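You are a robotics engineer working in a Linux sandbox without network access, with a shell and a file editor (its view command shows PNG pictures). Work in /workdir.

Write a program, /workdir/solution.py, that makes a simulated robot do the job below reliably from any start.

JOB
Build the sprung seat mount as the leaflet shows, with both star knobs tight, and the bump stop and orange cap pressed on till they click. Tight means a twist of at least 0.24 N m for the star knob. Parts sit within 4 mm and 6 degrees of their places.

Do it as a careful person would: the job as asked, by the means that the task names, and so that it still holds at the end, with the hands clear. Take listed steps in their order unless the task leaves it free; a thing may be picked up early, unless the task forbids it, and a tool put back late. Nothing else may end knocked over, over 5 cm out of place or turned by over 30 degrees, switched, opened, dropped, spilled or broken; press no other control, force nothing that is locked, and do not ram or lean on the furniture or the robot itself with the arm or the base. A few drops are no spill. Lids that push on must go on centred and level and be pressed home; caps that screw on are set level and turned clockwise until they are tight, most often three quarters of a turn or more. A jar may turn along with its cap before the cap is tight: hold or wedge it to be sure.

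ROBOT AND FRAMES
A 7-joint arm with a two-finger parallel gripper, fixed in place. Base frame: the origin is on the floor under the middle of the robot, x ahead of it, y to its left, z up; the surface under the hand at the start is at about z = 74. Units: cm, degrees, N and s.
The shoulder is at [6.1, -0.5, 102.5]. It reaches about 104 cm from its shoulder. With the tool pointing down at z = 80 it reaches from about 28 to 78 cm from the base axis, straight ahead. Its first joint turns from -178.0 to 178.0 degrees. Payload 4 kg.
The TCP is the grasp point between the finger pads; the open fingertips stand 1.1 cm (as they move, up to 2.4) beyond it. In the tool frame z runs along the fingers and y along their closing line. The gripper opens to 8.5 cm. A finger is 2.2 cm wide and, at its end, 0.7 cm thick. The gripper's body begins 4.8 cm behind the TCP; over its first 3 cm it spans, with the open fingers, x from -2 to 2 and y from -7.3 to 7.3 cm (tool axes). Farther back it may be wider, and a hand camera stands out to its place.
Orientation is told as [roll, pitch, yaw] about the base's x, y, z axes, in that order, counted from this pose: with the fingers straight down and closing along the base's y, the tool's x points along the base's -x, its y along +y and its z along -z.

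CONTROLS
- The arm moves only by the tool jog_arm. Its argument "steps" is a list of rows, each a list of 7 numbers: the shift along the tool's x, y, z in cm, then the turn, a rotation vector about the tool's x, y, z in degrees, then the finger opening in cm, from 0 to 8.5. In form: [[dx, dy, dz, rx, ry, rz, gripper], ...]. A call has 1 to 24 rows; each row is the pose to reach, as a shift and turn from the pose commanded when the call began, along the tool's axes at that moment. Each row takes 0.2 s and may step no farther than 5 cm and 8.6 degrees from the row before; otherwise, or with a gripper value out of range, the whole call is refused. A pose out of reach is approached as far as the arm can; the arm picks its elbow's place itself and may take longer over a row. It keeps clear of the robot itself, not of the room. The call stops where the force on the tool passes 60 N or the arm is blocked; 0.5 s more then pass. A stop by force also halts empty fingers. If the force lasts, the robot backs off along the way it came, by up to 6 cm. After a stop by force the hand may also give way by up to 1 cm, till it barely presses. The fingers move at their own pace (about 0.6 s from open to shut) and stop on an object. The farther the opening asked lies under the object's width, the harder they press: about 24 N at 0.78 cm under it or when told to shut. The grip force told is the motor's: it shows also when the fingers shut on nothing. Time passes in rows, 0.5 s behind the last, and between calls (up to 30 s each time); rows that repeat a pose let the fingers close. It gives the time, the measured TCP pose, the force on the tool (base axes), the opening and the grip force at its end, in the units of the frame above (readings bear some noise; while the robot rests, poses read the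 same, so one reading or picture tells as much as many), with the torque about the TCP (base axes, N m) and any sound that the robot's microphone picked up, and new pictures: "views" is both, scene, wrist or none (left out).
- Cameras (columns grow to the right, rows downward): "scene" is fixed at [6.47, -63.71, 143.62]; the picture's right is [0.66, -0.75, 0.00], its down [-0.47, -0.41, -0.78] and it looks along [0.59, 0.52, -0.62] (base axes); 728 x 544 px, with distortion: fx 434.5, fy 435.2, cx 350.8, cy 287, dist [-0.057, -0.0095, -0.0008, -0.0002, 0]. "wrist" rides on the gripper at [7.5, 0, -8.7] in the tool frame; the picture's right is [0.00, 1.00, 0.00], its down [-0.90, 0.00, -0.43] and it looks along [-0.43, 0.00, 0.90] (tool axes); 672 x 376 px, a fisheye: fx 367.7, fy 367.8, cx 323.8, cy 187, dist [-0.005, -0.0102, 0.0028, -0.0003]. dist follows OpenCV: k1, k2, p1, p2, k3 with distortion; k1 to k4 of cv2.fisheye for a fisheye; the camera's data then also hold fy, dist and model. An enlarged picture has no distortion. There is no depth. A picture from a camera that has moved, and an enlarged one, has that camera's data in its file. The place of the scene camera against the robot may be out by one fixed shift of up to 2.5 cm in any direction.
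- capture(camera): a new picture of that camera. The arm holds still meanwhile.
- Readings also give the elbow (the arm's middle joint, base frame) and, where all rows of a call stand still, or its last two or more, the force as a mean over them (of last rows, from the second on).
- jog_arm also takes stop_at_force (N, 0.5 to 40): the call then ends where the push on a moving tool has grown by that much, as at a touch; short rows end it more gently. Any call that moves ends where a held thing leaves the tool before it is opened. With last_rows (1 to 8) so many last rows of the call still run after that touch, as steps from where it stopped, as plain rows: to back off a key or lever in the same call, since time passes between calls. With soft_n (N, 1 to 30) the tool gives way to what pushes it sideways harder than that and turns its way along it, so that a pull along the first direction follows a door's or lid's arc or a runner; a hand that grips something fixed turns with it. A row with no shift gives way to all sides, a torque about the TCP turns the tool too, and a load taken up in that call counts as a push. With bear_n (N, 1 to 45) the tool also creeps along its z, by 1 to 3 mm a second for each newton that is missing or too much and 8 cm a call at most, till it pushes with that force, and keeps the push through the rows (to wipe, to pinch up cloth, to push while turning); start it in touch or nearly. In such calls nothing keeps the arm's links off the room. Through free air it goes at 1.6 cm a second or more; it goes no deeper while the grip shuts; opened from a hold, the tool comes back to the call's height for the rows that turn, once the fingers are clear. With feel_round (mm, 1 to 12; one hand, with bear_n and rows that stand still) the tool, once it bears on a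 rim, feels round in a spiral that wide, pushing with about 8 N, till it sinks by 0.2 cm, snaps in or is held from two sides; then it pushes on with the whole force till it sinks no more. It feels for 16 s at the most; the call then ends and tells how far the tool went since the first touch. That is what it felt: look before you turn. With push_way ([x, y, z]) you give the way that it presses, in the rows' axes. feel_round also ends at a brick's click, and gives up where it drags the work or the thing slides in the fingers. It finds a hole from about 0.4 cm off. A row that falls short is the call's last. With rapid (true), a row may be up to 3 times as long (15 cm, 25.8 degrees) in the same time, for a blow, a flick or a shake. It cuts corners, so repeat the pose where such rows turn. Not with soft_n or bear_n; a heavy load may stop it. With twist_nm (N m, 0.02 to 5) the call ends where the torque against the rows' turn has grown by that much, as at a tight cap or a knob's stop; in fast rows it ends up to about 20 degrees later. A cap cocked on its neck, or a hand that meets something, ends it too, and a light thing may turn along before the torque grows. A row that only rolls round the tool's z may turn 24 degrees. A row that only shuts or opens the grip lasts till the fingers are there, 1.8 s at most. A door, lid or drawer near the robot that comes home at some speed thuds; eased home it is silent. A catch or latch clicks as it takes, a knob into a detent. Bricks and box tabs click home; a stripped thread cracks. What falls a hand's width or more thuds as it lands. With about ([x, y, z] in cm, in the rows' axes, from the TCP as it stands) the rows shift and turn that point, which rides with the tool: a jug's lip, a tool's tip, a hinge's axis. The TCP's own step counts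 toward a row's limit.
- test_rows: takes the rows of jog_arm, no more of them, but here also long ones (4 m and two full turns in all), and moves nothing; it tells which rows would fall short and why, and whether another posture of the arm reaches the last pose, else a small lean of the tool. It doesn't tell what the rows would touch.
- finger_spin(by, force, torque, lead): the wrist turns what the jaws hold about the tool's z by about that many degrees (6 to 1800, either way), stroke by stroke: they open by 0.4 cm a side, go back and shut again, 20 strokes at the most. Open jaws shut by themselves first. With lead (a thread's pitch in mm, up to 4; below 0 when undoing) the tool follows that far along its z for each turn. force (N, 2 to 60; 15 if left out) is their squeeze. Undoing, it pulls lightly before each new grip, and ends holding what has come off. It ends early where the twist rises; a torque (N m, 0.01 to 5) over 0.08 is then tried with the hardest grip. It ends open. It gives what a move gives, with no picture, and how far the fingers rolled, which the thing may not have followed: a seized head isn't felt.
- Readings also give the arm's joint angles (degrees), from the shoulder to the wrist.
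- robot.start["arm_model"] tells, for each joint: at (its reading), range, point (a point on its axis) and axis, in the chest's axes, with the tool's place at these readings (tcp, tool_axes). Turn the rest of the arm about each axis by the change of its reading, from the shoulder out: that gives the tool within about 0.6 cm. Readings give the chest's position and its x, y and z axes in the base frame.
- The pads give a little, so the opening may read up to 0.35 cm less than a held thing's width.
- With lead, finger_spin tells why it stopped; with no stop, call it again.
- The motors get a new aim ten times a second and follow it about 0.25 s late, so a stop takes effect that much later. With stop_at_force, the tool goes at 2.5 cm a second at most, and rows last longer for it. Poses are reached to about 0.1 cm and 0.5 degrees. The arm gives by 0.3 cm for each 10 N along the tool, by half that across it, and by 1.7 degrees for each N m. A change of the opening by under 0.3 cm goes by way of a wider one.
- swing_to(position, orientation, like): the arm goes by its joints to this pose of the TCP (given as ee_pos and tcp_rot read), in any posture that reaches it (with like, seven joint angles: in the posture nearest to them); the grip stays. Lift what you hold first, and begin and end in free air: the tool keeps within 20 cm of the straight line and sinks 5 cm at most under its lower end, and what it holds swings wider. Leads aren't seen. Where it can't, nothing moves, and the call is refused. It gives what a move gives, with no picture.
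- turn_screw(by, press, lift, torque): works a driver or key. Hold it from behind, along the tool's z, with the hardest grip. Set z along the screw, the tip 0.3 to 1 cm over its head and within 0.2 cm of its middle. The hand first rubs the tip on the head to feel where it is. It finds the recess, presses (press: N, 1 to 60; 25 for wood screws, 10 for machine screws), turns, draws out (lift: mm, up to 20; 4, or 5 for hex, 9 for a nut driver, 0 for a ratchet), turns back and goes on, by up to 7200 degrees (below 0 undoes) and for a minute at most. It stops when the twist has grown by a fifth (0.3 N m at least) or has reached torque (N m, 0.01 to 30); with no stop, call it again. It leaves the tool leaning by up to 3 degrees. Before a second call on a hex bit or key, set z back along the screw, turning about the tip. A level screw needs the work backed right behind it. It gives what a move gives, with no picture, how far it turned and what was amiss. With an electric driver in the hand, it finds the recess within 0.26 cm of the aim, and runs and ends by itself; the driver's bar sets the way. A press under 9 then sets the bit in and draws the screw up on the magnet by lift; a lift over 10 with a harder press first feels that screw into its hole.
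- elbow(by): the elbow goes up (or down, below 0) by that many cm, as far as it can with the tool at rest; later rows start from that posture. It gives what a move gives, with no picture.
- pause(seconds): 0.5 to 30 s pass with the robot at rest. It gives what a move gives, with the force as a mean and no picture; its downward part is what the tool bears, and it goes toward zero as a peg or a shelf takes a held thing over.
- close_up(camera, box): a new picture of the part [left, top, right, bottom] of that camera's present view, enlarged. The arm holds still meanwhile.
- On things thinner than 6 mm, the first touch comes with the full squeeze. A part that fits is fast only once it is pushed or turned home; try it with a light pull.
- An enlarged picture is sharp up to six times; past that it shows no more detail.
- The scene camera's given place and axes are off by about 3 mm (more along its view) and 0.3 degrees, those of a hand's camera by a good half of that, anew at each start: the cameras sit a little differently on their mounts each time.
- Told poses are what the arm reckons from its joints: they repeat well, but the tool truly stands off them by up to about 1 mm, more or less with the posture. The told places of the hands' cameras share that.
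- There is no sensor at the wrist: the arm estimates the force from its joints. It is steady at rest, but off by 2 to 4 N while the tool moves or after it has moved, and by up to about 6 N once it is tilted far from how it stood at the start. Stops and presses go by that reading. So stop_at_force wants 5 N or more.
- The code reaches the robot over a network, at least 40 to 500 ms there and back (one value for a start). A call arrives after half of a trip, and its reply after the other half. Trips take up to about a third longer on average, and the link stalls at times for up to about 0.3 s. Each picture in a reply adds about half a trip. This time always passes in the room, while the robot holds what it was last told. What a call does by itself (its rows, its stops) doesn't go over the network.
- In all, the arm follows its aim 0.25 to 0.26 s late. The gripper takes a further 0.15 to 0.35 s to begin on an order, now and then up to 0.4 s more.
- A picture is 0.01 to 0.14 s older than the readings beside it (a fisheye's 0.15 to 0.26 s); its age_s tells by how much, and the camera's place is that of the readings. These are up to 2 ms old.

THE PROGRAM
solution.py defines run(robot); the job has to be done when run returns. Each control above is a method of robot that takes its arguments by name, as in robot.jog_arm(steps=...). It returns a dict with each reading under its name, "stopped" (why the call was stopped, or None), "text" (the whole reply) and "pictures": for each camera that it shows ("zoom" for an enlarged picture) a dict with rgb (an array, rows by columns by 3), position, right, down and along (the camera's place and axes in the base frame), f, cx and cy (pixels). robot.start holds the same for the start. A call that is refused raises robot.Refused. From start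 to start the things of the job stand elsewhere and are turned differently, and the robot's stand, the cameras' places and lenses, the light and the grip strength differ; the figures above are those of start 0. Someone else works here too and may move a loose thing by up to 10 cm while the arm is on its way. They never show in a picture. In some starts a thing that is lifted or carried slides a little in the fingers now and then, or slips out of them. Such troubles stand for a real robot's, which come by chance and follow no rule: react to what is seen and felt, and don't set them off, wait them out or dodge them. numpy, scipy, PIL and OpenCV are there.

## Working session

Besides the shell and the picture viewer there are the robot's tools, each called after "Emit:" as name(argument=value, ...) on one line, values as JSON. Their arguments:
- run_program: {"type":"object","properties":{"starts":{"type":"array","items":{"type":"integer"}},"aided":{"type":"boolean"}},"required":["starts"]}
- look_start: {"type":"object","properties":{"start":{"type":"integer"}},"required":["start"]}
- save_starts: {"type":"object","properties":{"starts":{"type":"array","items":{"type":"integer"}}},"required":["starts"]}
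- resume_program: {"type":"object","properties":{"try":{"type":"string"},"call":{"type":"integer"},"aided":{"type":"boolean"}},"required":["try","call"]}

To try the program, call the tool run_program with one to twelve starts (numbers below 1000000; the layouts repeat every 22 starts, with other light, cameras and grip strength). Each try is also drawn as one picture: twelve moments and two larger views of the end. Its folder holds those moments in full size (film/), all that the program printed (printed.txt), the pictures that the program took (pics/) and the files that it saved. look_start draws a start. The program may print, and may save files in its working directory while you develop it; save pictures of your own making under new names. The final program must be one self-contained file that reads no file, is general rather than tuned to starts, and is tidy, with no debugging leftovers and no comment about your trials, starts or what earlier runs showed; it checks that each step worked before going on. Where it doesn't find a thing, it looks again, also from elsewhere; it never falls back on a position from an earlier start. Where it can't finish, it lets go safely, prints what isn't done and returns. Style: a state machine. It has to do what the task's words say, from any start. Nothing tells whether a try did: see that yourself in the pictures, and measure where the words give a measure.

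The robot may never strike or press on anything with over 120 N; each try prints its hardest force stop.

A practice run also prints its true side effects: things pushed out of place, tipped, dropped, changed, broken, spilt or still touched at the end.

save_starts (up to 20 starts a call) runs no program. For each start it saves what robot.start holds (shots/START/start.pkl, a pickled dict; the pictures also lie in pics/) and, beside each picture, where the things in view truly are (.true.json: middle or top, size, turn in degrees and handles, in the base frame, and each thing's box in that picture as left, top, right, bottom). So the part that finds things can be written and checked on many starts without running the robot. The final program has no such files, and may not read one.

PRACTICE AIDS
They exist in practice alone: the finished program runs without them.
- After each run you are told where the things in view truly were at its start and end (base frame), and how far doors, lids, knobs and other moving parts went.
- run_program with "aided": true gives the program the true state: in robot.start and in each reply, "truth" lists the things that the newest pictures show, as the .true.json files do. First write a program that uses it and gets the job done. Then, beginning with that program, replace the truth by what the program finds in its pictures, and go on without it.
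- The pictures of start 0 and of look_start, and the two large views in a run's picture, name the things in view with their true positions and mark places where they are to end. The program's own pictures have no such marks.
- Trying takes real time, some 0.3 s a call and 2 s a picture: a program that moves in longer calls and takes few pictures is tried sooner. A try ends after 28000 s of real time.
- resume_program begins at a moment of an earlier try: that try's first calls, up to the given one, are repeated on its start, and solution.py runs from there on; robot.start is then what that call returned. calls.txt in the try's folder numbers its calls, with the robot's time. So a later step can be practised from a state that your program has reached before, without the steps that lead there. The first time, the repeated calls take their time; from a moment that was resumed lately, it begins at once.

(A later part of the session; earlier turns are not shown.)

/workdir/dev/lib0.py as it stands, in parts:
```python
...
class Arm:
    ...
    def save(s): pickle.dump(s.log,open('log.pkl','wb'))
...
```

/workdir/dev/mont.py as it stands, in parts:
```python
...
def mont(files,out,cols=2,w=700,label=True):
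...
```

View /workdir/tmp/a.png

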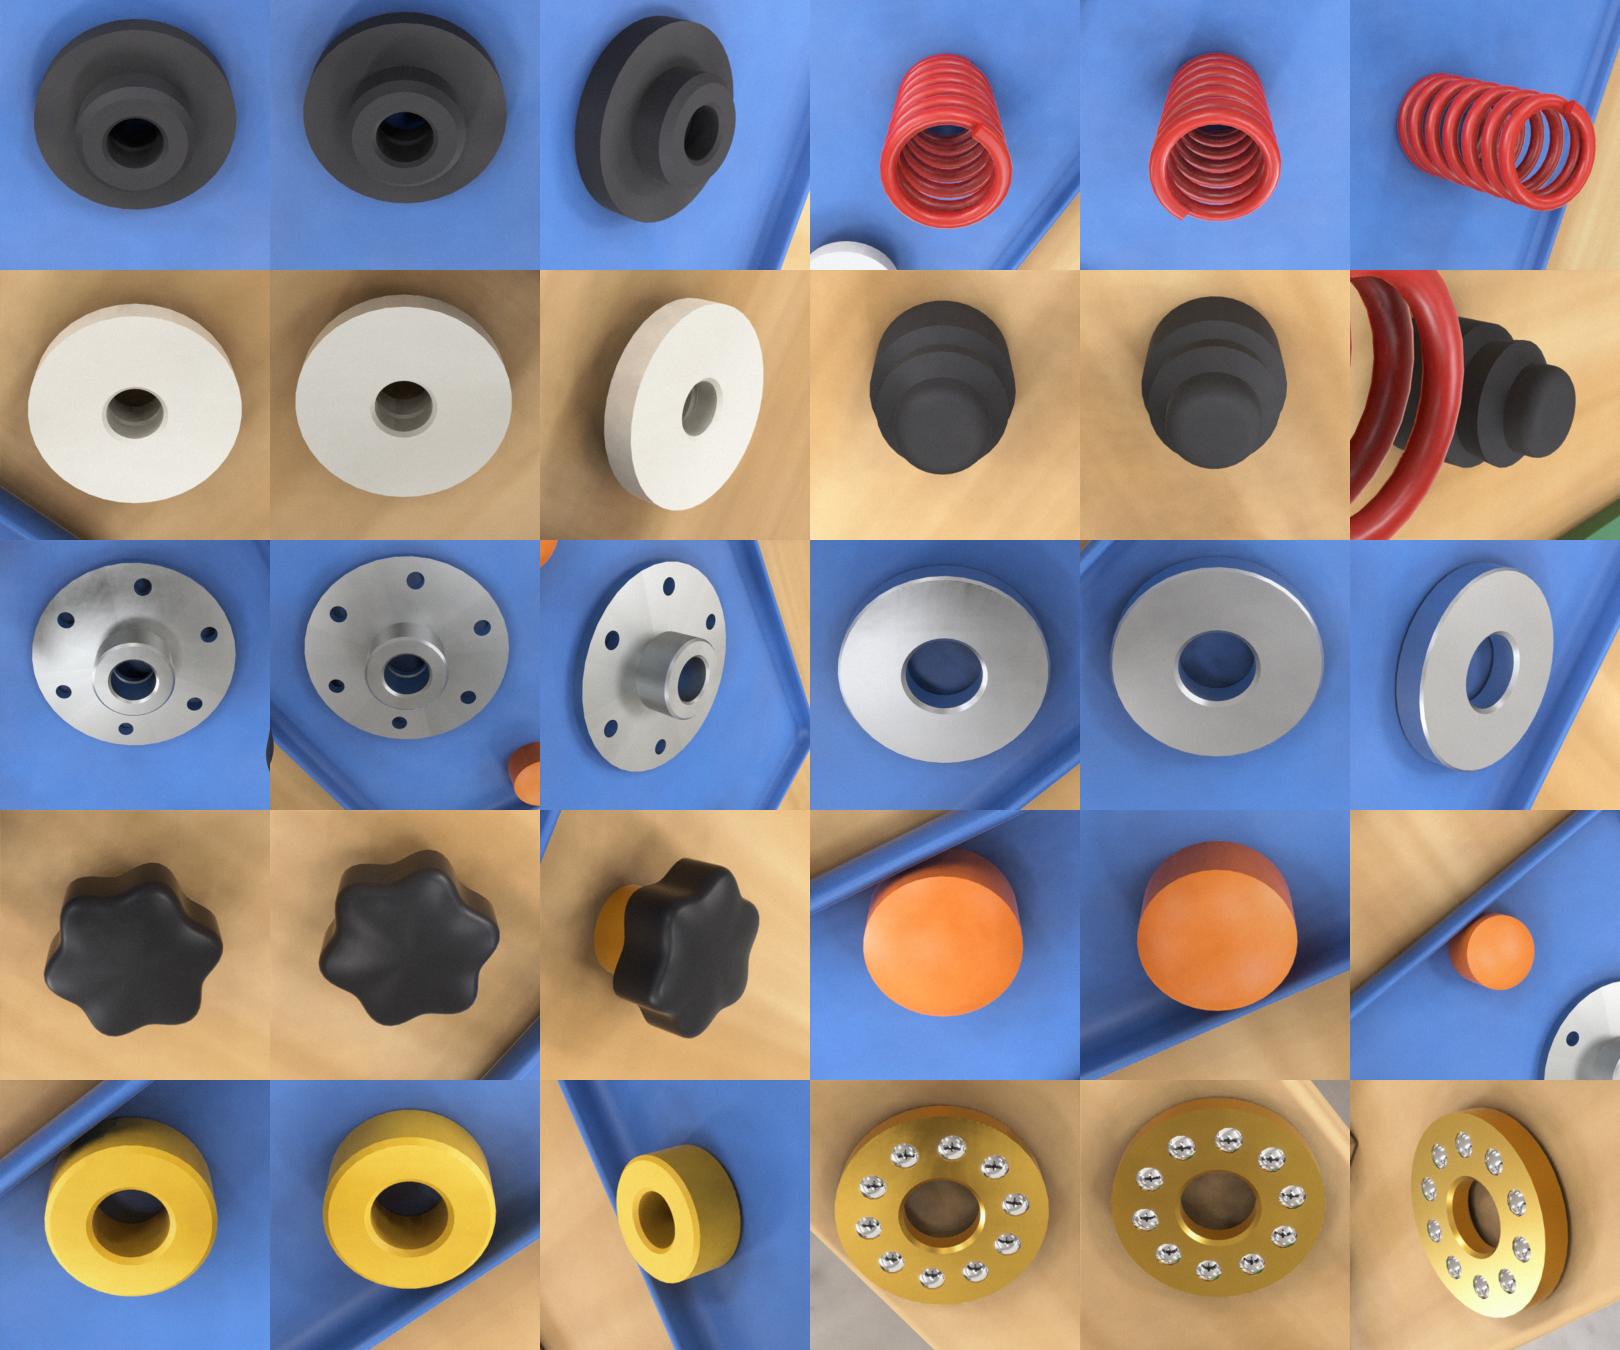

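View /workdir/tmp/b.png

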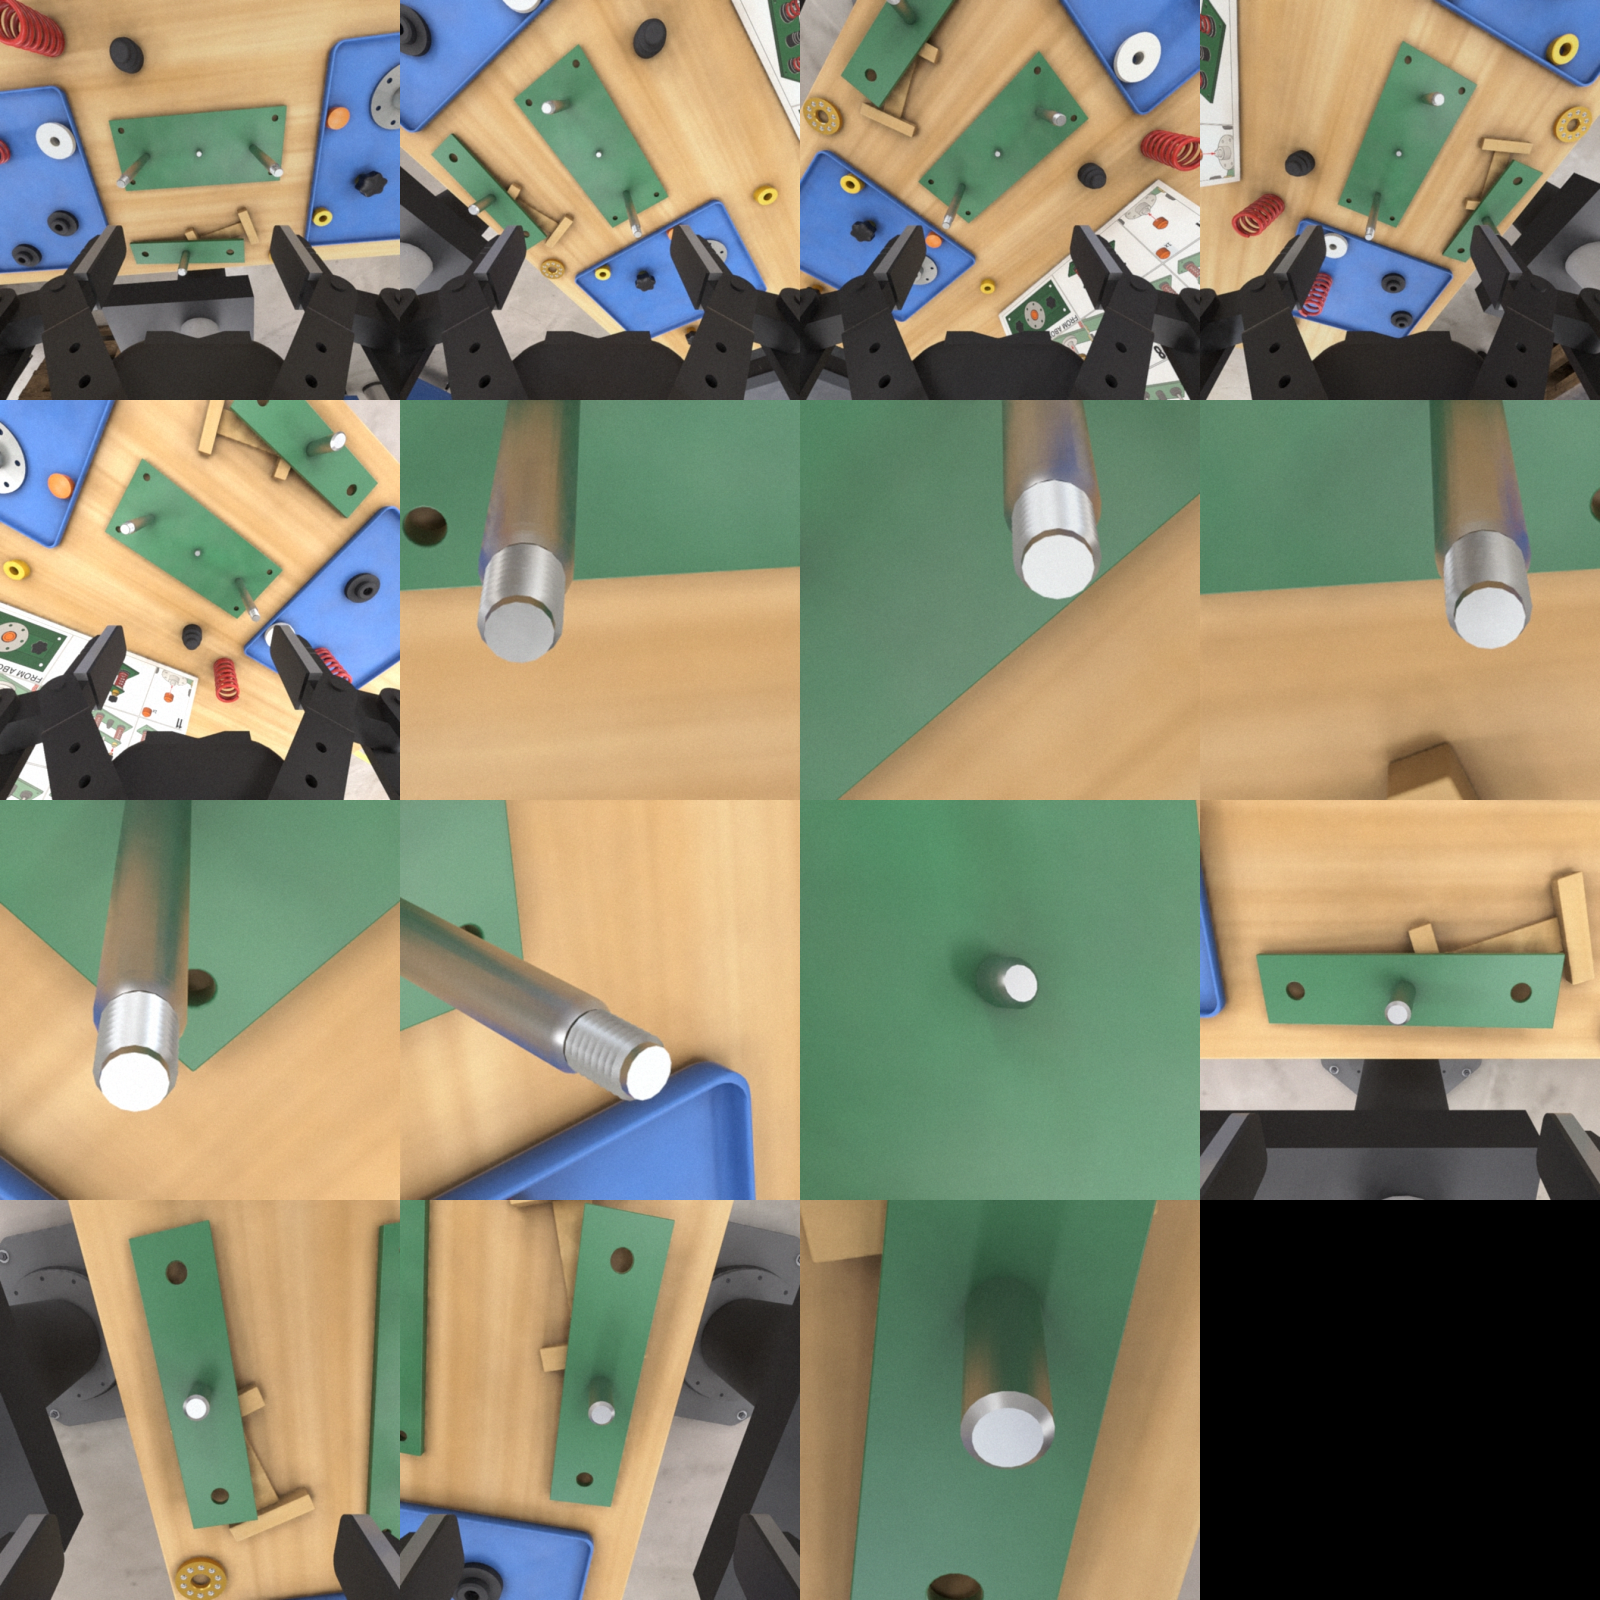

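```bash
cd /workdir; mkdir -p src; cat > src/a_head.py <<'EOF'
"""Builds the sprung seat mount of the leaflet with one arm and its hand camera.

Units are cm, degrees and N, in the robot's base frame unless a name says otherwise.
"""
import cv2
import numpy as np
from scipy.spatial.transform import Rotation

UP = np.array([0.0, 0.0, 1.0])


# ----------------------------------------------------------------------------- geometry

def unit(v):
    v = np.asarray(v, float)
    return v / np.maximum(np.linalg.norm(v, axis=-1, keepdims=True), 1e-12)


def turn(rotvec):
    """Rotation matrix of a rotation vector in degrees."""
    return Rotation.from_rotvec(np.asarray(rotvec, float), degrees=True).as_matrix()


def turn_z(angle):
    return turn([0.0, 0.0, angle])


def rotvec(matrix):
    return Rotation.from_matrix(matrix).as_rotvec(degrees=True)


def angle_between(a, b):
    return float(np.degrees(np.arctan2(np.linalg.norm(np.cross(a, b)), np.dot(a, b))))


def align(a, b):
    """The smallest rotation that takes direction a to direction b."""
    axis = np.cross(a, b)
    if np.linalg.norm(axis) < 1e-9:
        axis = np.cross(a, [1.0, 0.0, 0.0] if abs(unit(a)[0]) < 0.9 else [0.0, 1.0, 0.0])
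    return turn(unit(axis) * angle_between(a, b))


def wrap(angle, period=360.0):
    return (angle + period / 2) % period - period / 2


def heading(v):
    return float(np.degrees(np.arctan2(v[1], v[0])))


def level(angle):
    """The horizontal unit vector with that heading."""
    return np.array([np.cos(np.radians(angle)), np.sin(np.radians(angle)), 0.0])


def flat_distance(a, b):
    return float(np.hypot(a[0] - b[0], a[1] - b[1]))


class Pose:
    """A rigid placement: position p and axes R (columns)."""

    def __init__(self, p=(0, 0, 0), R=None):
        self.p = np.array(p, float)
        self.R = np.eye(3) if R is None else np.array(R, float)

    def __matmul__(self, other):
        return Pose(self.apply(other.p), self.R @ other.R)

    def inverse(self):
        return Pose(-self.R.T @ self.p, self.R.T)

    def apply(self, points):
        return np.asarray(points, float) @ self.R.T + self.p

    def local(self, points):
        return (np.asarray(points, float) - self.p) @ self.R

    def shifted(self, by):
        return Pose(self.p + by, self.R)

    def raised(self, by):
        return self.shifted(UP * by)

    def turned(self, R, about):
        return Pose(about + R @ (self.p - about), R @ self.R)

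    @property
    def axis(self):
        return self.R[:, 2]

    @property
    def tilt(self):
        return angle_between(self.axis, UP)
EOF
cat > src/b_shapes.py <<'EOF'


# ----------------------------------------------------------------------------- shapes

class Lathe:
    """A turned solid: a profile of (radius, height) corners, bottom first, up the outside.

    lobes = (count, depth) makes it a star. With smooth, only its outline shows as an edge.
    """
    CELL = 0.01

    def __init__(self, profile, at=(0, 0, 0), lobes=(0, 0.0), smooth=False, sides=72):
        self.profile = np.array(profile, float)
        self.at, self.lobes, self.smooth = np.array(at, float), lobes, smooth
        self.radius = self.profile[:, 0].max() * (1 + lobes[1])
        self.low, self.high = self.profile[:, 1].min(), self.profile[:, 1].max()
        phi = np.arange(sides) * 2 * np.pi / sides
        r = self.profile[:, :1] * self.swell(phi)
        z = np.broadcast_to(self.profile[:, 1:], r.shape)
        self.grid = np.stack([r * np.cos(phi), r * np.sin(phi), z], -1) + self.at
        above, beside = np.roll(self.grid, -1, 0), np.roll(self.grid, -1, 1)
        across = np.roll(above, -1, 1)
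        self.normals = np.cross(across - self.grid, above - beside)
        self.middles = (self.grid + above + beside + across) / 4
        half = (self.profile - [0, self.low]) / self.CELL
        both = np.vstack([half, half[::-1] * [-1, 1]])
        self.section = np.zeros((int(half[:, 1].max()) + 5, int(half[:, 0].max()) + 5), np.uint8)
        for outline in (both[:len(half)], both[len(half):]):
            cv2.fillPoly(self.section, [np.round(outline + [0, 2]).astype(np.int32)], 1)
        self.section = cv2.erode(self.section, np.ones((5, 5), np.uint8))

    def swell(self, phi):
        return 1 + self.lobes[1] * np.cos(self.lobes[0] * phi)

    def edges(self, eye):
        """Points and tangents of the rims and outlines that face the eye."""
        front = np.einsum('ijk,ijk->ij', self.normals, eye - self.middles) > 0
        below = np.roll(front, 1, 0)
        rim = (front != below) if self.smooth else (front | below)
        rim &= self.profile[:, :1] > 0.05
        along = np.roll(self.grid, -1, 1) - np.roll(self.grid, 1, 1)
        points, tangents = [self.grid[rim]], [along[rim]]
        outward = (np.roll(self.profile, -1, 0) - self.profile)[:, 1:] > 0
        for i, j in zip(*np.nonzero((front != np.roll(front, 1, 1)) & outward)):
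            a, b = self.grid[i, j], self.grid[(i + 1) % len(self.grid), j]
            count = int(np.linalg.norm(b - a) / 0.14)
            points.append(a + np.outer((np.arange(count) + 0.5) / max(count, 1), b - a))
            tangents.append(np.tile(b - a, (count, 1)))
        return np.vstack(points), np.vstack(tangents)

    def inside(self, points):
        q = points - self.at
        r = np.hypot(q[..., 0], q[..., 1])
        if self.lobes[0]:
            r = r / self.swell(np.arctan2(q[..., 1], q[..., 0]))
        rows = np.clip(np.round((q[..., 2] - self.low) / self.CELL + 2), 0, self.section.shape[0] - 1)
        cols = np.minimum(np.round(r / self.CELL), self.section.shape[1] - 1)
        return self.section[rows.astype(int), cols.astype(int)] > 0

    def bounds(self):
        return (self.at + [-self.radius, -self.radius, self.low],
                self.at + [self.radius, self.radius, self.high])

    def skin(self, gap=0.5):
        """Points on the surface, about gap apart."""
        rings = []
        for a, b in zip(self.grid, np.roll(self.grid, -1, 0)):
            count = int(np.ceil(np.linalg.norm(b[0] - a[0]) / gap))
            rings += [a + (b - a) * k / count for k in range(count)]
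        step = max(1, min(9, int(self.grid.shape[1] * gap / (2 * np.pi * self.radius))))
        return np.vstack([ring[::step] for ring in rings])


class Slab:
    """A flat rectangular plate from height 0 up, with round holes (x, y, radius)."""

    def __init__(self, length, width, thickness, holes=()):
        self.half, self.holes = np.array([length / 2, width / 2]), holes
        self.thickness = thickness

    def edges(self, eye):
        corners = np.array([[1, -1], [1, 1], [-1, 1], [-1, -1], [1, -1]]) * self.half
        points, tangents = [], []
        for a, b in zip(corners, corners[1:]):
            count = int(np.linalg.norm(b - a) / 0.3)
            line = a + np.outer((np.arange(count) + 0.5) / count, b - a)
            for z in (0.0, self.thickness):
                points.append(np.c_[line, np.full(count, z)])
                tangents.append(np.tile(np.r_[b - a, 0], (count, 1)))
        phi = np.arange(28) * 2 * np.pi / 28
        ring = np.c_[np.cos(phi), np.sin(phi), 0 * phi]
        for x, y, r in self.holes:
            points.append(ring * r + [x, y, self.thickness if eye[2] > 0 else 0.0])
            tangents.append(np.cross(UP, ring))
        return np.vstack(points), np.vstack(tangents)

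    def inside(self, points):
        return ((np.abs(points[..., :2]) < self.half - 0.02).all(-1)
                & (np.abs(points[..., 2] - self.thickness / 2) < self.thickness / 2 - 0.02))

    def bounds(self):
        return np.r_[-self.half, 0.0], np.r_[self.half, self.thickness]

    def skin(self, gap=0.5):
        x, y = (np.linspace(-h, h, int(2 * h / gap) + 2) for h in self.half)
        return np.stack(np.meshgrid(x, y, [0.0, self.thickness]), -1).reshape(-1, 3)


def box_span(low, high, starts, directions):
    """Where along each ray it enters and leaves an upright box."""
    steps = np.where(np.abs(directions) < 1e-9, 1e-9, directions)
    a, b = (low - starts) / steps, (high - starts) / steps
    return np.maximum(np.minimum(a, b).max(-1), 0.0), np.maximum(a, b).min(-1)


class Shape:
    """A rigid thing made of lathes and slabs."""

    def __init__(self, *pieces):
        self.pieces = pieces
        self.points = np.vstack([piece.skin() for piece in pieces])
        self.height = self.points[:, 2].max()
        self.radius = np.hypot(self.points[:, 0], self.points[:, 1]).max()
        self.middle = UP * (self.height + self.points[:, 2].min()) / 2
        self.span = np.linalg.norm(self.points - self.middle, axis=1).max()

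    def hides(self, points, eye):
        """Which points (own frame) this shape hides from the eye."""
        hidden = np.zeros(len(points), bool)
        directions = unit(eye - points)
        for piece in self.pieces:
            enter, leave = box_span(*piece.bounds(), points, directions)
            hit = np.nonzero((leave > enter + 0.02) & ~hidden)[0]
            share = np.linspace(0.12, 1, 22) ** 2
            t = enter[hit, None] + (leave - enter)[hit, None] * share
            hidden[hit] = piece.inside(points[hit, None] + t[..., None] * directions[hit, None]).any(1)
        return hidden

    def edges(self, eye):
        points, tangents = map(np.vstack, zip(*(piece.edges(eye) for piece in self.pieces)))
        seen = ~self.hides(points, eye)
        return points[seen], unit(tangents[seen])
EOF
cat > dev/meas.py <<'EOF'
import numpy as np, cv2, pickle, sys
for f in ('a_head','b_shapes'): exec(open(f'/workdir/src/{f}.py').read())
from scipy.optimize import least_squares
from scipy.ndimage import map_coordinates
class V:
    def __init__(s,pic,p,R):
        s.pic=pic; s.tool=Pose(p,R); s.rgb=pic['rgb']; s.f=pic['f']; s.c=np.array([pic['cx'],pic['cy']])
        s.told=Pose(pic['position'],np.c_[pic['right'],pic['down'],pic['along']]); s.cam=s.told
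        s.img=cv2.GaussianBlur(np.sqrt(s.rgb.astype(np.float32)*255),(0,0),1.0)
    def cal(s,c,d=(0,0,0)):
        s.cam=(s.told@Pose(c[:3],turn(c[3:6]))).shifted(d)
    def proj(s,X):
        x=s.cam.local(X); return s.f*x[...,:2]/x[...,2:]+s.c
    def plane(s,uv,z):
        d=s.cam.R@np.r_[(np.array(uv)-s.c)/s.f,1]; return s.cam.p+d*(z-s.cam.p[2])/d[2]
    def match(s,X,T,w):
        uv=s.proj(X); t=unit(s.proj(X+0.01*T)-uv); n=np.c_[-t[:,1],t[:,0]]
        o=np.arange(-w-1,w+1.01,0.5)
        P=0
        for k in(-2,0,2):
            q=(uv[:,None]+n[:,None]*o[None,:,None]+k*t[:,None]).astype(np.float32)
            P=P+cv2.remap(s.img,q[...,0],q[...,1],cv2.INTER_LINEAR,borderMode=cv2.BORDER_REPLICATE)/3
        g=np.linalg.norm(P[:,2:]-P[:,:-2],axis=-1); o=o[1:-1]
        pk=(g[:,1:-1]>=g[:,2:])&(g[:,1:-1]>g[:,:-2])
        sc=pk*g[:,1:-1]/(g[:,1:-1]+6)*np.exp(-0.5*(o[1:-1]/(w*.6))**2)
        j=sc.argmax(1)+1; i=np.arange(len(j)); a,b,c=g[i,j-1],g[i,j],g[i,j+1]
        d=o[j]+0.25*(a-c)/np.minimum(a-2*b+c,-1e-6)
        ok=(sc.max(1)>0)&(b>2.0)&(uv.min(1)>3)&(uv.max(1)<668)
        return uv+n*d[:,None],n,ok*np.minimum(b/6,1)
def load(run):
    return [(t,V(pic,p,R)) for t,pic,p,R,o in pickle.load(open(f'/workdir/runs/{run}/log.pkl','rb'))]
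def circ(x,y,z,r,n=40):
    a=np.arange(n)*2*np.pi/n; return np.c_[x+r*np.cos(a),y+r*np.sin(a),z+0*a],np.c_[-np.sin(a),np.cos(a),0*a]
def line(a,b,n=30):
    a,b=np.array(a,float),np.array(b,float); return a+np.outer((np.arange(n)+.5)/n,b-a),np.tile(unit(b-a),(n,1))
def draw(v,X,ok=None):
    im=v.rgb[:,:,::-1].copy()
    for i,u in enumerate(v.proj(X)):
        if np.abs(u).max()<2000: cv2.circle(im,(int(u[0]*16),int(u[1]*16)),20,(0,0,255) if ok is None or ok[i] else (255,0,255),-1,cv2.LINE_AA,4)
    return im
EOF
cat > tmp/m1.py <<'EOF'
import sys; sys.path.insert(0,'/workdir/dev')
from meas import *; from mont import mont
L=load('005_start0'); VS=[v for t,v in L[30:41]]
# rough hand picks in montage coordinates (400 px wide)
k=672/400
v=VS[0]
for u in [(121,130),(277,120),(276,171),(199,154)]: print(v.plane(np.array(u)*k,74.6))
for u in [(111,120),(286,104),(285,178),(119,189)]: print('corner',v.plane(np.array(u)*k,74.6))
for u in [(123,183),(277,173)]: print('top',v.plane(np.array(u)*k,86.2))
for i,u in [(5,(120,232)),(6,(258,167)),(7,(290,217)),(8,(134,281)),(9,(249,272))]: print('tip',VS[i].plane(np.array(u)*k,86.2))
print(VS[10].plane(np.array((220,183))*k,75.8))
EOF
python3 tmp/m1.py
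```

```text
[53.76704819  6.46384966 74.6       ]
[ 52.72409551 -15.86739925  74.6       ]
[ 45.14370582 -16.09904902  74.6       ]
[49.08741578 -4.39780163 74.6       ]
corner [55.25169848  7.51742382 74.6       ]
corner [ 54.67633055 -16.98268281  74.6       ]
corner [ 43.82040672 -17.57370966  74.6       ]
corner [44.73343274  9.26996063 74.6       ]
top [49.71199044  3.23635676 86.2       ]
top [ 49.146233   -12.24076096  86.2       ]
tip [49.6229984   3.49229891 86.2       ]
tip [49.17638275  3.66228163 86.2       ]
tip [ 49.16037903 -12.44492723  86.2       ]
tip [ 48.69799831 -12.29499869  86.2       ]
tip [ 48.79641841 -12.13614698  86.2       ]
[49.08911345 -4.22357317 75.8       ]
```

```bash
cd /workdir; cat > tmp/m1.py <<'EOF'
import sys; sys.path.insert(0,'/workdir/dev')
from meas import *; from mont import mont
L=load('005_start0'); VS=[v for t,v in L[30:41]]
names='bx by yaw z L W hx hy hr px pz pr gz gr'.split()
x0=np.r_[49.2,-4.4,88,74.6,12.5,5.5,11.2,4.2,.45,7.8,86.2,.4,75.8,.3, np.zeros(6), np.zeros(3*len(VS))]
def model(x,i):
    bx,by,yaw,z,Lh,W,hx,hy,hr,px,pz,pr,gz,gr=x[:14]
    B=Pose([bx,by,0],turn_z(yaw)); C=[]
    if i<5:
        for a in(1,-1):
            for b in(1,-1): C.append(circ(a*hx,b*hy,z,hr,20))
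        eye=B.local(VS[i].told.p)
        for a in(1,-1):
            if a*eye[0]<11: C.append(line([a*Lh,-W,z],[a*Lh,W,z],15))
            if a*eye[1]<4: C.append(line([-Lh,a*W,z],[Lh,a*W,z],25))
    if i<10:
        for a in ((1,-1) if i<5 else (1,) if i<7 else (-1,)): C.append(circ(a*px,0,pz,pr))
    if i<5 or i==10: C.append(circ(0,0,gz,gr))
    return B.apply(np.vstack([c[0] for c in C])),np.vstack([c[1] for c in C])@B.R.T
def setv(x):
    for i,v in enumerate(VS): v.cal(x[14:20],x[20+3*i:23+3*i])
x=x0.copy()
# seed from hand picks
k=672/400
picks=[(0,(-0,0),(199,154),'g'),(0,1,(123,183),'p'),(0,-1,(277,173),'p'),(1,1,(147,107),'p'),(1,-1,(236,231),'p'),(2,1,(258,119),'p'),(2,-1,(147,219),'p'),(3,-1,(238,100),'p'),(4,-1,(126,128),'p'),(4,1,(254,213),'p'),
(5,1,(120,232),'p'),(6,1,(258,167),'p'),(7,-1,(290,217),'p'),(8,-1,(134,281),'p'),(9,-1,(249,272),'p'),(10,0,(220,183),'g'),(1,0,(198,154),'g'),(2,0,(198,154),'g'),(3,0,(199,154),'g'),(4,0,(198,153),'g'),
(0,(1,-1),(121,130),'h'),(0,(-1,-1),(277,120),'h'),(1,(1,-1),(179,59),'h'),(1,(1,1),(124,100),'h'),(2,(1,1),(237,69),'h'),(3,(-1,-1),(208,60),'h'),(4,(-1,1),(147,77),'h')]
def pri(x): return np.r_[x[14:17]/.3,x[17:20]/.3,x[20:]/.03,(x[4]-12.5)/.01,(x[5]-5.5)/.01]
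def f0(x):
    setv(x); B=Pose([x[0],x[1],0],turn_z(x[2])); r=[]
    for i,a,u,kind in picks:
        X=[0,0,x[12]] if kind=='g' else [a*x[9],0,x[10]] if kind=='p' else [a[0]*x[6],a[1]*x[7],x[3]]
        r+=list((VS[i].proj(B.apply(X))-np.array(u)*k)/1.5)
    return np.r_[r,pri(x),(x-x0)[:14]/1]
x=least_squares(f0,x,loss='soft_l1').x; print(dict(zip(names,x.round(3))),x[14:20].round(3))
for w in (5,3,2.5,2,2):
    setv(x); M=[VS[i].match(*model(x,i),w if i<5 else 2*w) for i in range(len(VS))]
    def f(x):
        setv(x)
        return np.r_[np.concatenate([((VS[i].proj(model(x,i)[0])-m[0])*m[1]).sum(1)*m[2]/.5 for i,m in enumerate(M)]),pri(x)*2]
    x=least_squares(f,x,loss='soft_l1').x
print({n:float(v) for n,v in zip(names,x.round(3))},x[14:20].round(3)); print(x[20:].reshape(-1,3).round(3))
np.save('tmp/cal5.npy',x[14:20])
setv(x); mont([draw(VS[i],model(x,i)[0]) for i in (0,1,5,9,10,2)],'tmp/a.png',3,500)
EOF
python3 tmp/m1.py
```

```text
{'bx': np.float64(49.125), 'by': np.float64(-4.477), 'yaw': np.float64(88.3), 'z': np.float64(75.221), 'L': np.float64(12.5), 'W': np.float64(5.5), 'hx': np.float64(10.981), 'hy': np.float64(4.063), 'hr': np.float64(0.45), 'px': np.float64(7.987), 'pz': np.float64(86.086), 'pr': np.float64(0.4), 'gz': np.float64(75.704), 'gr': np.float64(0.3)} [-0.017  0.034 -0.071 -0.533  0.171 -0.123]
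{'bx': 49.132, 'by': -4.481, 'yaw': 88.321, 'z': 74.675, 'L': 12.499, 'W': 5.491, 'hx': 11.02, 'hy': 4.008, 'hr': 0.404, 'px': 8.007, 'pz': 86.156, 'pr': 0.402, 'gz': 75.739, 'gr': 0.353} [ 0.031  0.135  0.029 -0.225  0.085  0.004]
[[ 0.017 -0.015  0.004]
 [ 0.04   0.004 -0.011]
 [-0.002  0.024 -0.011]
 [-0.003  0.034 -0.01 ]
 [-0.002  0.077  0.025]
 [ 0.001  0.036  0.003]
 [-0.016 -0.004  0.007]
 [ 0.005 -0.008  0.004]
 [-0.021 -0.032 -0.003]
 [ 0.017 -0.033  0.007]
 [-0.027 -0.015 -0.008]]
```

View /workdir/tmp/a.png

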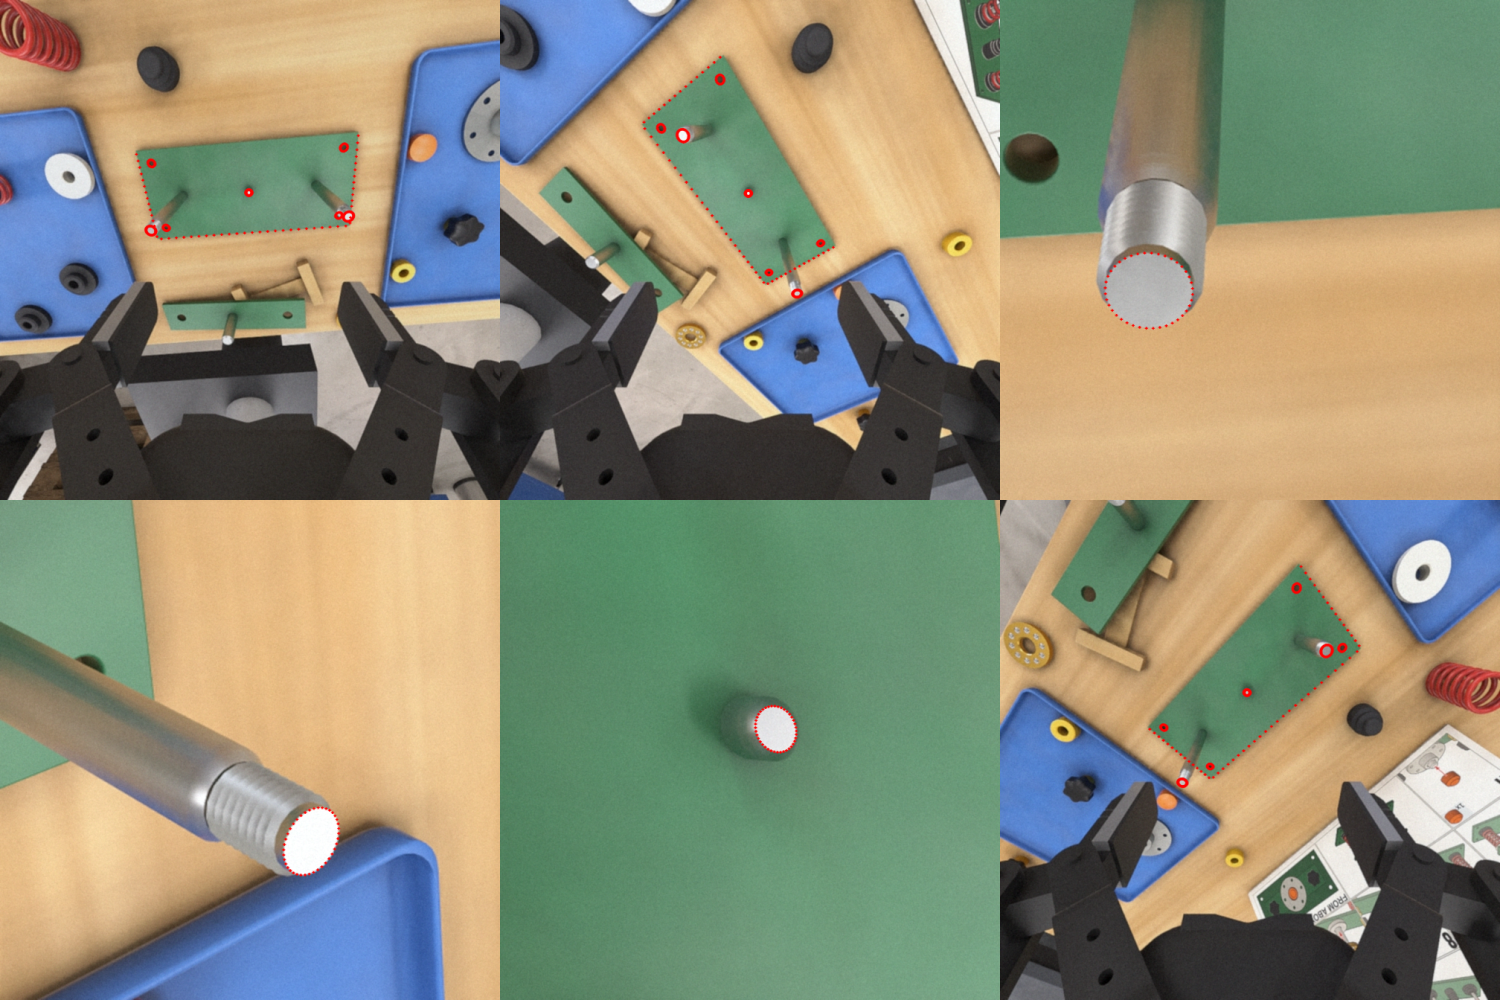

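```bash
cd /workdir; cat > tmp/m2.py <<'EOF'
import sys; sys.path.insert(0,'/workdir/dev')
from meas import *; from mont import mont
L=load('005_start0'); cal=np.load('tmp/cal5.npy')
D={
'seat':([39.1,20.9,74.4],[(.675,0),(2.5,0),(2.5,.7),(1.45,.7),(1.45,1.65),(1.3,1.8),(.78,1.8),(.675,1.7)]),
'bush':([56.5,43.6,74],[(.675,0),(1.45,0),(1.45,1.1),(2.5,1.1),(2.5,1.8),(.78,1.8),(.675,1.7)]),
'flange':([53.8,-32.5,74.4],[(.875,0),(4.2,0),(4.2,.5),(1.45,.5),(1.45,1.9),(1.35,2),(.97,2),(.875,1.9)]),
'race':([49.1,-44.1,74.4],[(.875,0),(2.4,0),(2.4,.72),(2.32,.8),(.97,.8),(.875,.7)]),
'cage':([28.1,-18,74],[(.9,0),(2.4,0),(2.4,.85),(1.0,.85),(.9,.75)]),
'buffer':([36.1,-24,74.4],[(.675,0),(1.5,0),(1.5,1.3),(1.4,1.4),(.78,1.4),(.675,1.3)]),
'cap':([52,-23.8,74.4],[(0,0),(1.25,0),(1.25,1.35),(0,1.6)]),
'bump':([62.2,3.2,74],[(0,0),(1.8,0),(1.8,1.7),(1.4,2.0),(1.4,2.2),(1.55,2.7),(1.1,3.0),(1.1,3.7),(.8,4.0),(0,4)]),
'spring':([52.8,26.2,74.4],[(1.6,.2),(1.85,0),(2.1,.2),(2.1,6.7),(1.85,7),(1.6,6.7)]),
}
ims=[]
for name in sys.argv[1:]:
    c,prof=D[name]; prof=np.array(prof,float); VS=[v for t,v in L if t==name]
    x0=np.r_[c,np.zeros(9),prof.ravel()]; x=x0.copy()
    def setv(x):
        for i,v in enumerate(VS): v.cal(cal,x[3+3*i:6+3*i])
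    def pts(x):
        C=[circ(0,0,z,max(r,1e-3),72) for r,z in x[12:].reshape(-1,2)]
        return np.vstack([c[0] for c in C]),np.vstack([c[1] for c in C])
    for it,w in enumerate((16,12,8,6,5,4,3,3,3)):
        setv(x); sh=Shape(Lathe(np.maximum(x[12:].reshape(-1,2),[0,-9]))); X,T=pts(x); M=[]
        for v in VS:
            vis=~sh.hides(X,v.cam.p-x[:3])&(np.hypot(X[:,0],X[:,1])>.05); m=v.match(X+x[:3],T,w); M.append((m[0],m[1],m[2]*vis,vis))
        def f(x):
            setv(x); X=pts(x)[0]+x[:3]
            return np.r_[np.concatenate([((v.proj(X)-m[0])*m[1]).sum(1)*m[2]/(w/5) for v,m in zip(VS,M)]),x[3:12]/.005,(x-x0)[12:]/(.001 if it<3 else .1),(x-x0)[2]/.001]
        x=least_squares(f,x,loss='soft_l1').x
    print(name,x[:3].round(2),[tuple(map(float,p)) for p in x[12:].reshape(-1,2).round(3)],np.abs(x[3:12]).max().round(3))
    setv(x); ims+=[draw(v,(pts(x)[0]+x[:3])[m[3]],m[2][m[3]]>0) for v,m in list(zip(VS,M))[::2]]
mont(ims,'tmp/a.png',4,380)
EOF
python3 tmp/m2.py seat bush flange race cage buffer cap bump
```

```text
seat [39.1  20.81 74.4 ] [(0.707, -0.039), (2.505, -0.083), (2.507, 0.717), (1.431, 0.712), (1.437, 1.522), (1.235, 1.722), (0.779, 1.727), (0.673, 1.627)] 0.016
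bush [56.53 43.51 74.  ] [(0.674, -0.013), (2.51, 0.881), (1.45, 1.1), (2.51, 0.881), (2.51, 1.691), (0.779, 1.692), (0.674, 1.593)] 0.034
flange [ 53.71 -32.57  74.4 ] [(0.878, -0.002), (4.208, -0.13), (4.222, 0.401), (1.339, 0.133), (1.505, 1.904), (1.505, 1.904), (0.978, 1.916), (0.873, 1.804)] 0.027
race [ 49.   -44.15  74.4 ] [(0.923, -0.085), (2.387, -0.086), (2.403, 0.652), (2.345, 0.73), (0.978, 0.729), (0.875, 0.624)] 0.039
cage [ 27.96 -18.06  74.  ] [(0.932, -0.02), (2.388, -0.017), (2.399, 0.761), (0.977, 0.765), (0.874, 0.66)] 0.024
buffer [ 36.01 -24.05  74.4 ] [(0.668, 0.081), (1.486, -0.028), (1.504, 1.268), (1.4, 1.365), (0.776, 1.367), (0.673, 1.268)] 0.054
cap [ 51.95 -23.84  74.4 ] [(-0.0, 0.0), (1.257, -0.089), (1.289, 1.314), (0.0, 1.6)] 0.122
bump [62.13  3.08 74.  ] [(-0.0, 0.0), (1.801, -0.073), (1.8, 1.721), (1.453, 2.032), (1.276, 2.037), (1.551, 2.727), (1.102, 3.134), (1.101, 3.636), (0.986, 3.831), (0.0, 4.0)] 0.067
```

View /workdir/tmp/a.png

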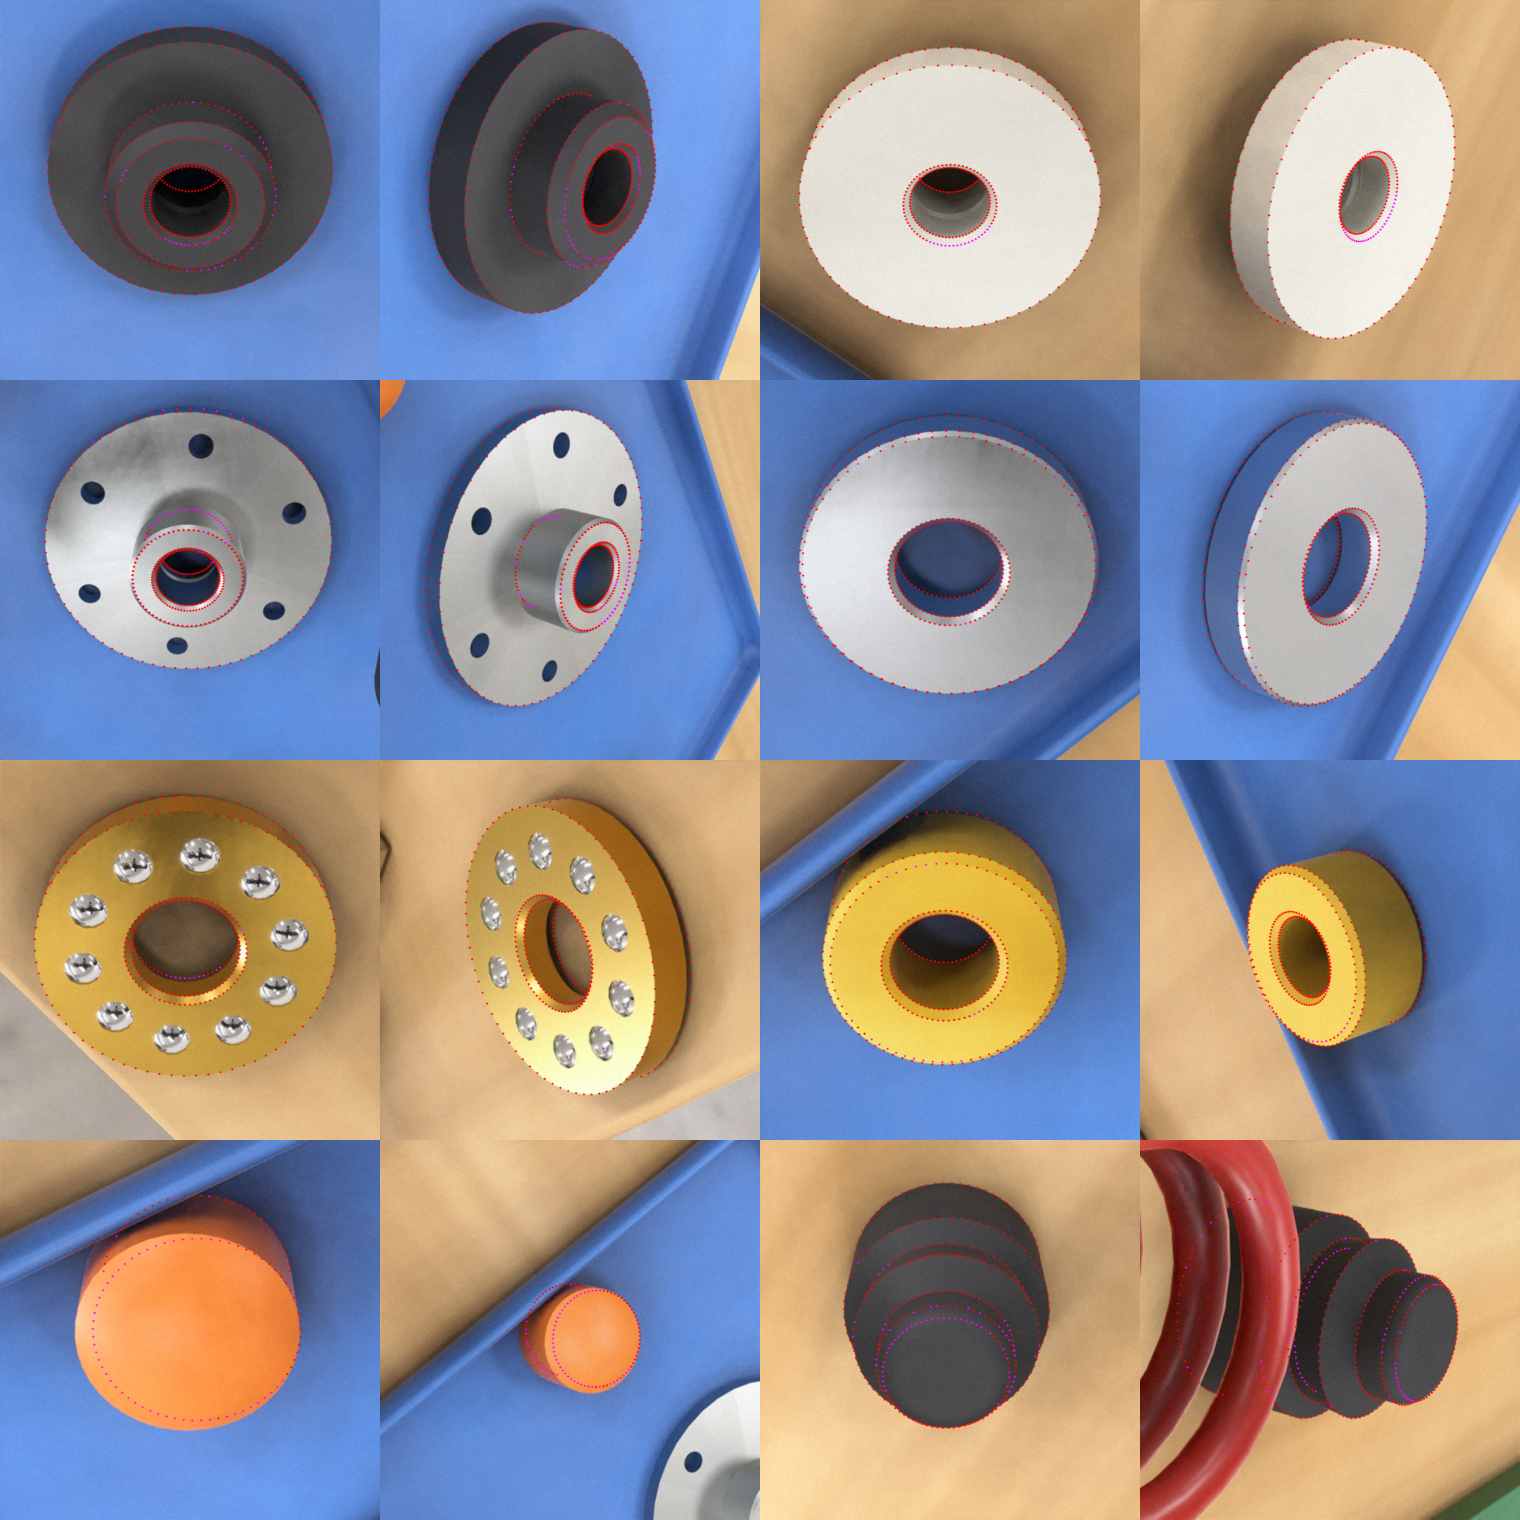

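```bash
cd /workdir; cat > tmp/m3.py <<'EOF'
import sys; sys.path.insert(0,'/workdir/dev')
from meas import *; from mont import mont
L=load('005_start0'); cal=np.load('tmp/cal5.npy')
ims=[]
def fit(name,make,par,p0,yaw=0,tilt=(0,0),idx=None,ws=(20,14,10,8,6,5,4,3,3),free_tilt=False,show=(0,2),ps=.1):
    VS=[v for t,v in L if t in name.split()] if idx is None else [L[i][1] for i in idx]
    n=len(VS); x0=np.r_[p0,tilt,yaw,np.zeros(3*n),par]; x=x0.copy(); k=6+3*n
    def setv(x):
        for i,v in enumerate(VS): v.cal(cal,x[6+3*i:9+3*i])
    pose=lambda x: Pose(x[:3],turn([x[3],x[4],0])@turn_z(x[5]))
    for it,w in enumerate(ws):
        setv(x); sh=make(x[k:]); P=pose(x); M=[]
        for v in VS:
            eye=P.local(v.cam.p); X,T=sh.edges(eye); m=v.match(P.apply(X),T@P.R.T,w)
            # shape jacobian by nearest grid point
            G=lambda s: np.vstack([p.grid.reshape(-1,3) if hasattr(p,'grid') else p.edges(eye)[0] for p in s.pieces])
            g0=G(sh); j=np.argmin(np.linalg.norm(X[:,None]-g0[None],axis=2),1)
            J=np.stack([(G(make(x[k:]+1e-4*e))[j]-g0[j])/1e-4 for e in np.eye(len(par))],-1)
            M.append((X,J,m))
        xs=x[k:].copy()
        def f(x):
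            setv(x); P=pose(x)
            return np.r_[np.concatenate([((v.proj(P.apply(X+J@(x[k:]-xs)))-m[0])*m[1]).sum(1)*m[2]/(w/5) for v,(X,J,m) in zip(VS,M)]),x[6:k]/.005,(x-x0)[k:]/(.001 if it<2 else ps),(x-x0)[2]/(1 if free_tilt else .002),(x-x0)[3:5]/(10 if free_tilt else .01),(x-x0)[5]/30]
        x=least_squares(f,x,loss='soft_l1').x
    print(name,x[:6].round(2),x[k:].round(3),np.abs(x[6:k]).max().round(3))
    setv(x)
    for i in show: ims.append(draw(VS[i],pose(x).apply(M[i][0]),M[i][2][2]>0))
fit('cap',lambda p:Shape(Lathe([(0,0),(p[0],0),(p[0],p[1]),(.7,1.55),(0,1.6)],smooth=False)),[1.38,1.3],[51.95,-23.8,74.33])
fit('knob',lambda p:Shape(Lathe([(0,0),(p[0],0),(p[0],1.4),(0,1.4)],smooth=True),Lathe([(0,p[3]),(p[1]-.2,p[3]),(p[1]-.06,p[3]+.06),(p[1],p[3]+.2),(p[1],p[4]-.2),(p[1]-.06,p[4]-.06),(p[1]-.2,p[4]),(0,2.8)],lobes=(6,p[2]),smooth=True)),[1.05,1.78,.095,1.3,2.7],[42.05,-52.63,73.93],yaw=138+30)
fit('spring',lambda p:Shape(Lathe([(p[0],.25),(p[0]+.07,.07),(p[1]-.07,.07),(p[1],.25),(p[1],p[2]-.25),(p[1]-.07,p[2]-.07),(p[0]+.07,p[2]-.07),(p[0],p[2]-.25)],smooth=True)),[1.6,2.1,6.9],[52.78,26.14,74.33])
fit('plate spindle',lambda p:Shape(Slab(21,5.2,p[0],[(8,0,p[1]),(-8,0,p[1])]),Lathe([(0,p[0]),(p[2],p[0]),(p[2],p[3]-.2),(p[4],p[3]),(0,p[3])])),[.6,.7,.8,5.2,.6],[31.3,.0,75.1],yaw=91,tilt=(-6,0),free_tilt=True,show=(0,3))
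fit('post',lambda p:Shape(Lathe([(0,0),(p[0],0),(p[0],p[1]-p[3]),(p[2],p[1]),(p[2],11.4),(.4,11.5),(0,11.5)])),[.6,10.3,.5,.1],[48.9,-12.485,74.66],idx=[37,38,39],ws=(6,5,4,3,3),show=(0,2))
fit('peg',lambda p:Shape(Lathe([(0,0),(p[0],0),(p[0],p[1]-.15),(.35,p[1]),(0,p[1])])),[.5,1.08],[49.13,-4.48,74.66],idx=[40,30,31,32],ws=(6,5,4,3,3),show=(0,))
mont(ims,'tmp/a.png',4,380)
EOF
python3 tmp/m3.py
```

```text
cap [ 51.87 -23.86  74.33  -0.     0.     7.11] [1.407 1.29 ] 0.053
knob [ 42.   -52.6   73.93  -0.     0.   171.42] [1.09  1.792 0.055 1.354 2.63 ] 0.055
spring [ 5.274e+01  2.612e+01  7.433e+01 -2.400e-01 -2.000e-02 -5.600e-01] [1.759 2.157 7.002] 0.043
plate spindle [31.05 -0.19 75.69 -6.14 -2.06 91.24] [0.009 0.69  0.801 4.622 0.603] 0.035
post [ 48.88 -12.45  74.66   0.     0.1   -3.79] [ 0.599 10.221  0.497  0.05 ] 0.029
peg [49.11 -4.46 74.66 -0.   -0.   12.44] [0.468 1.226] 0.055
```

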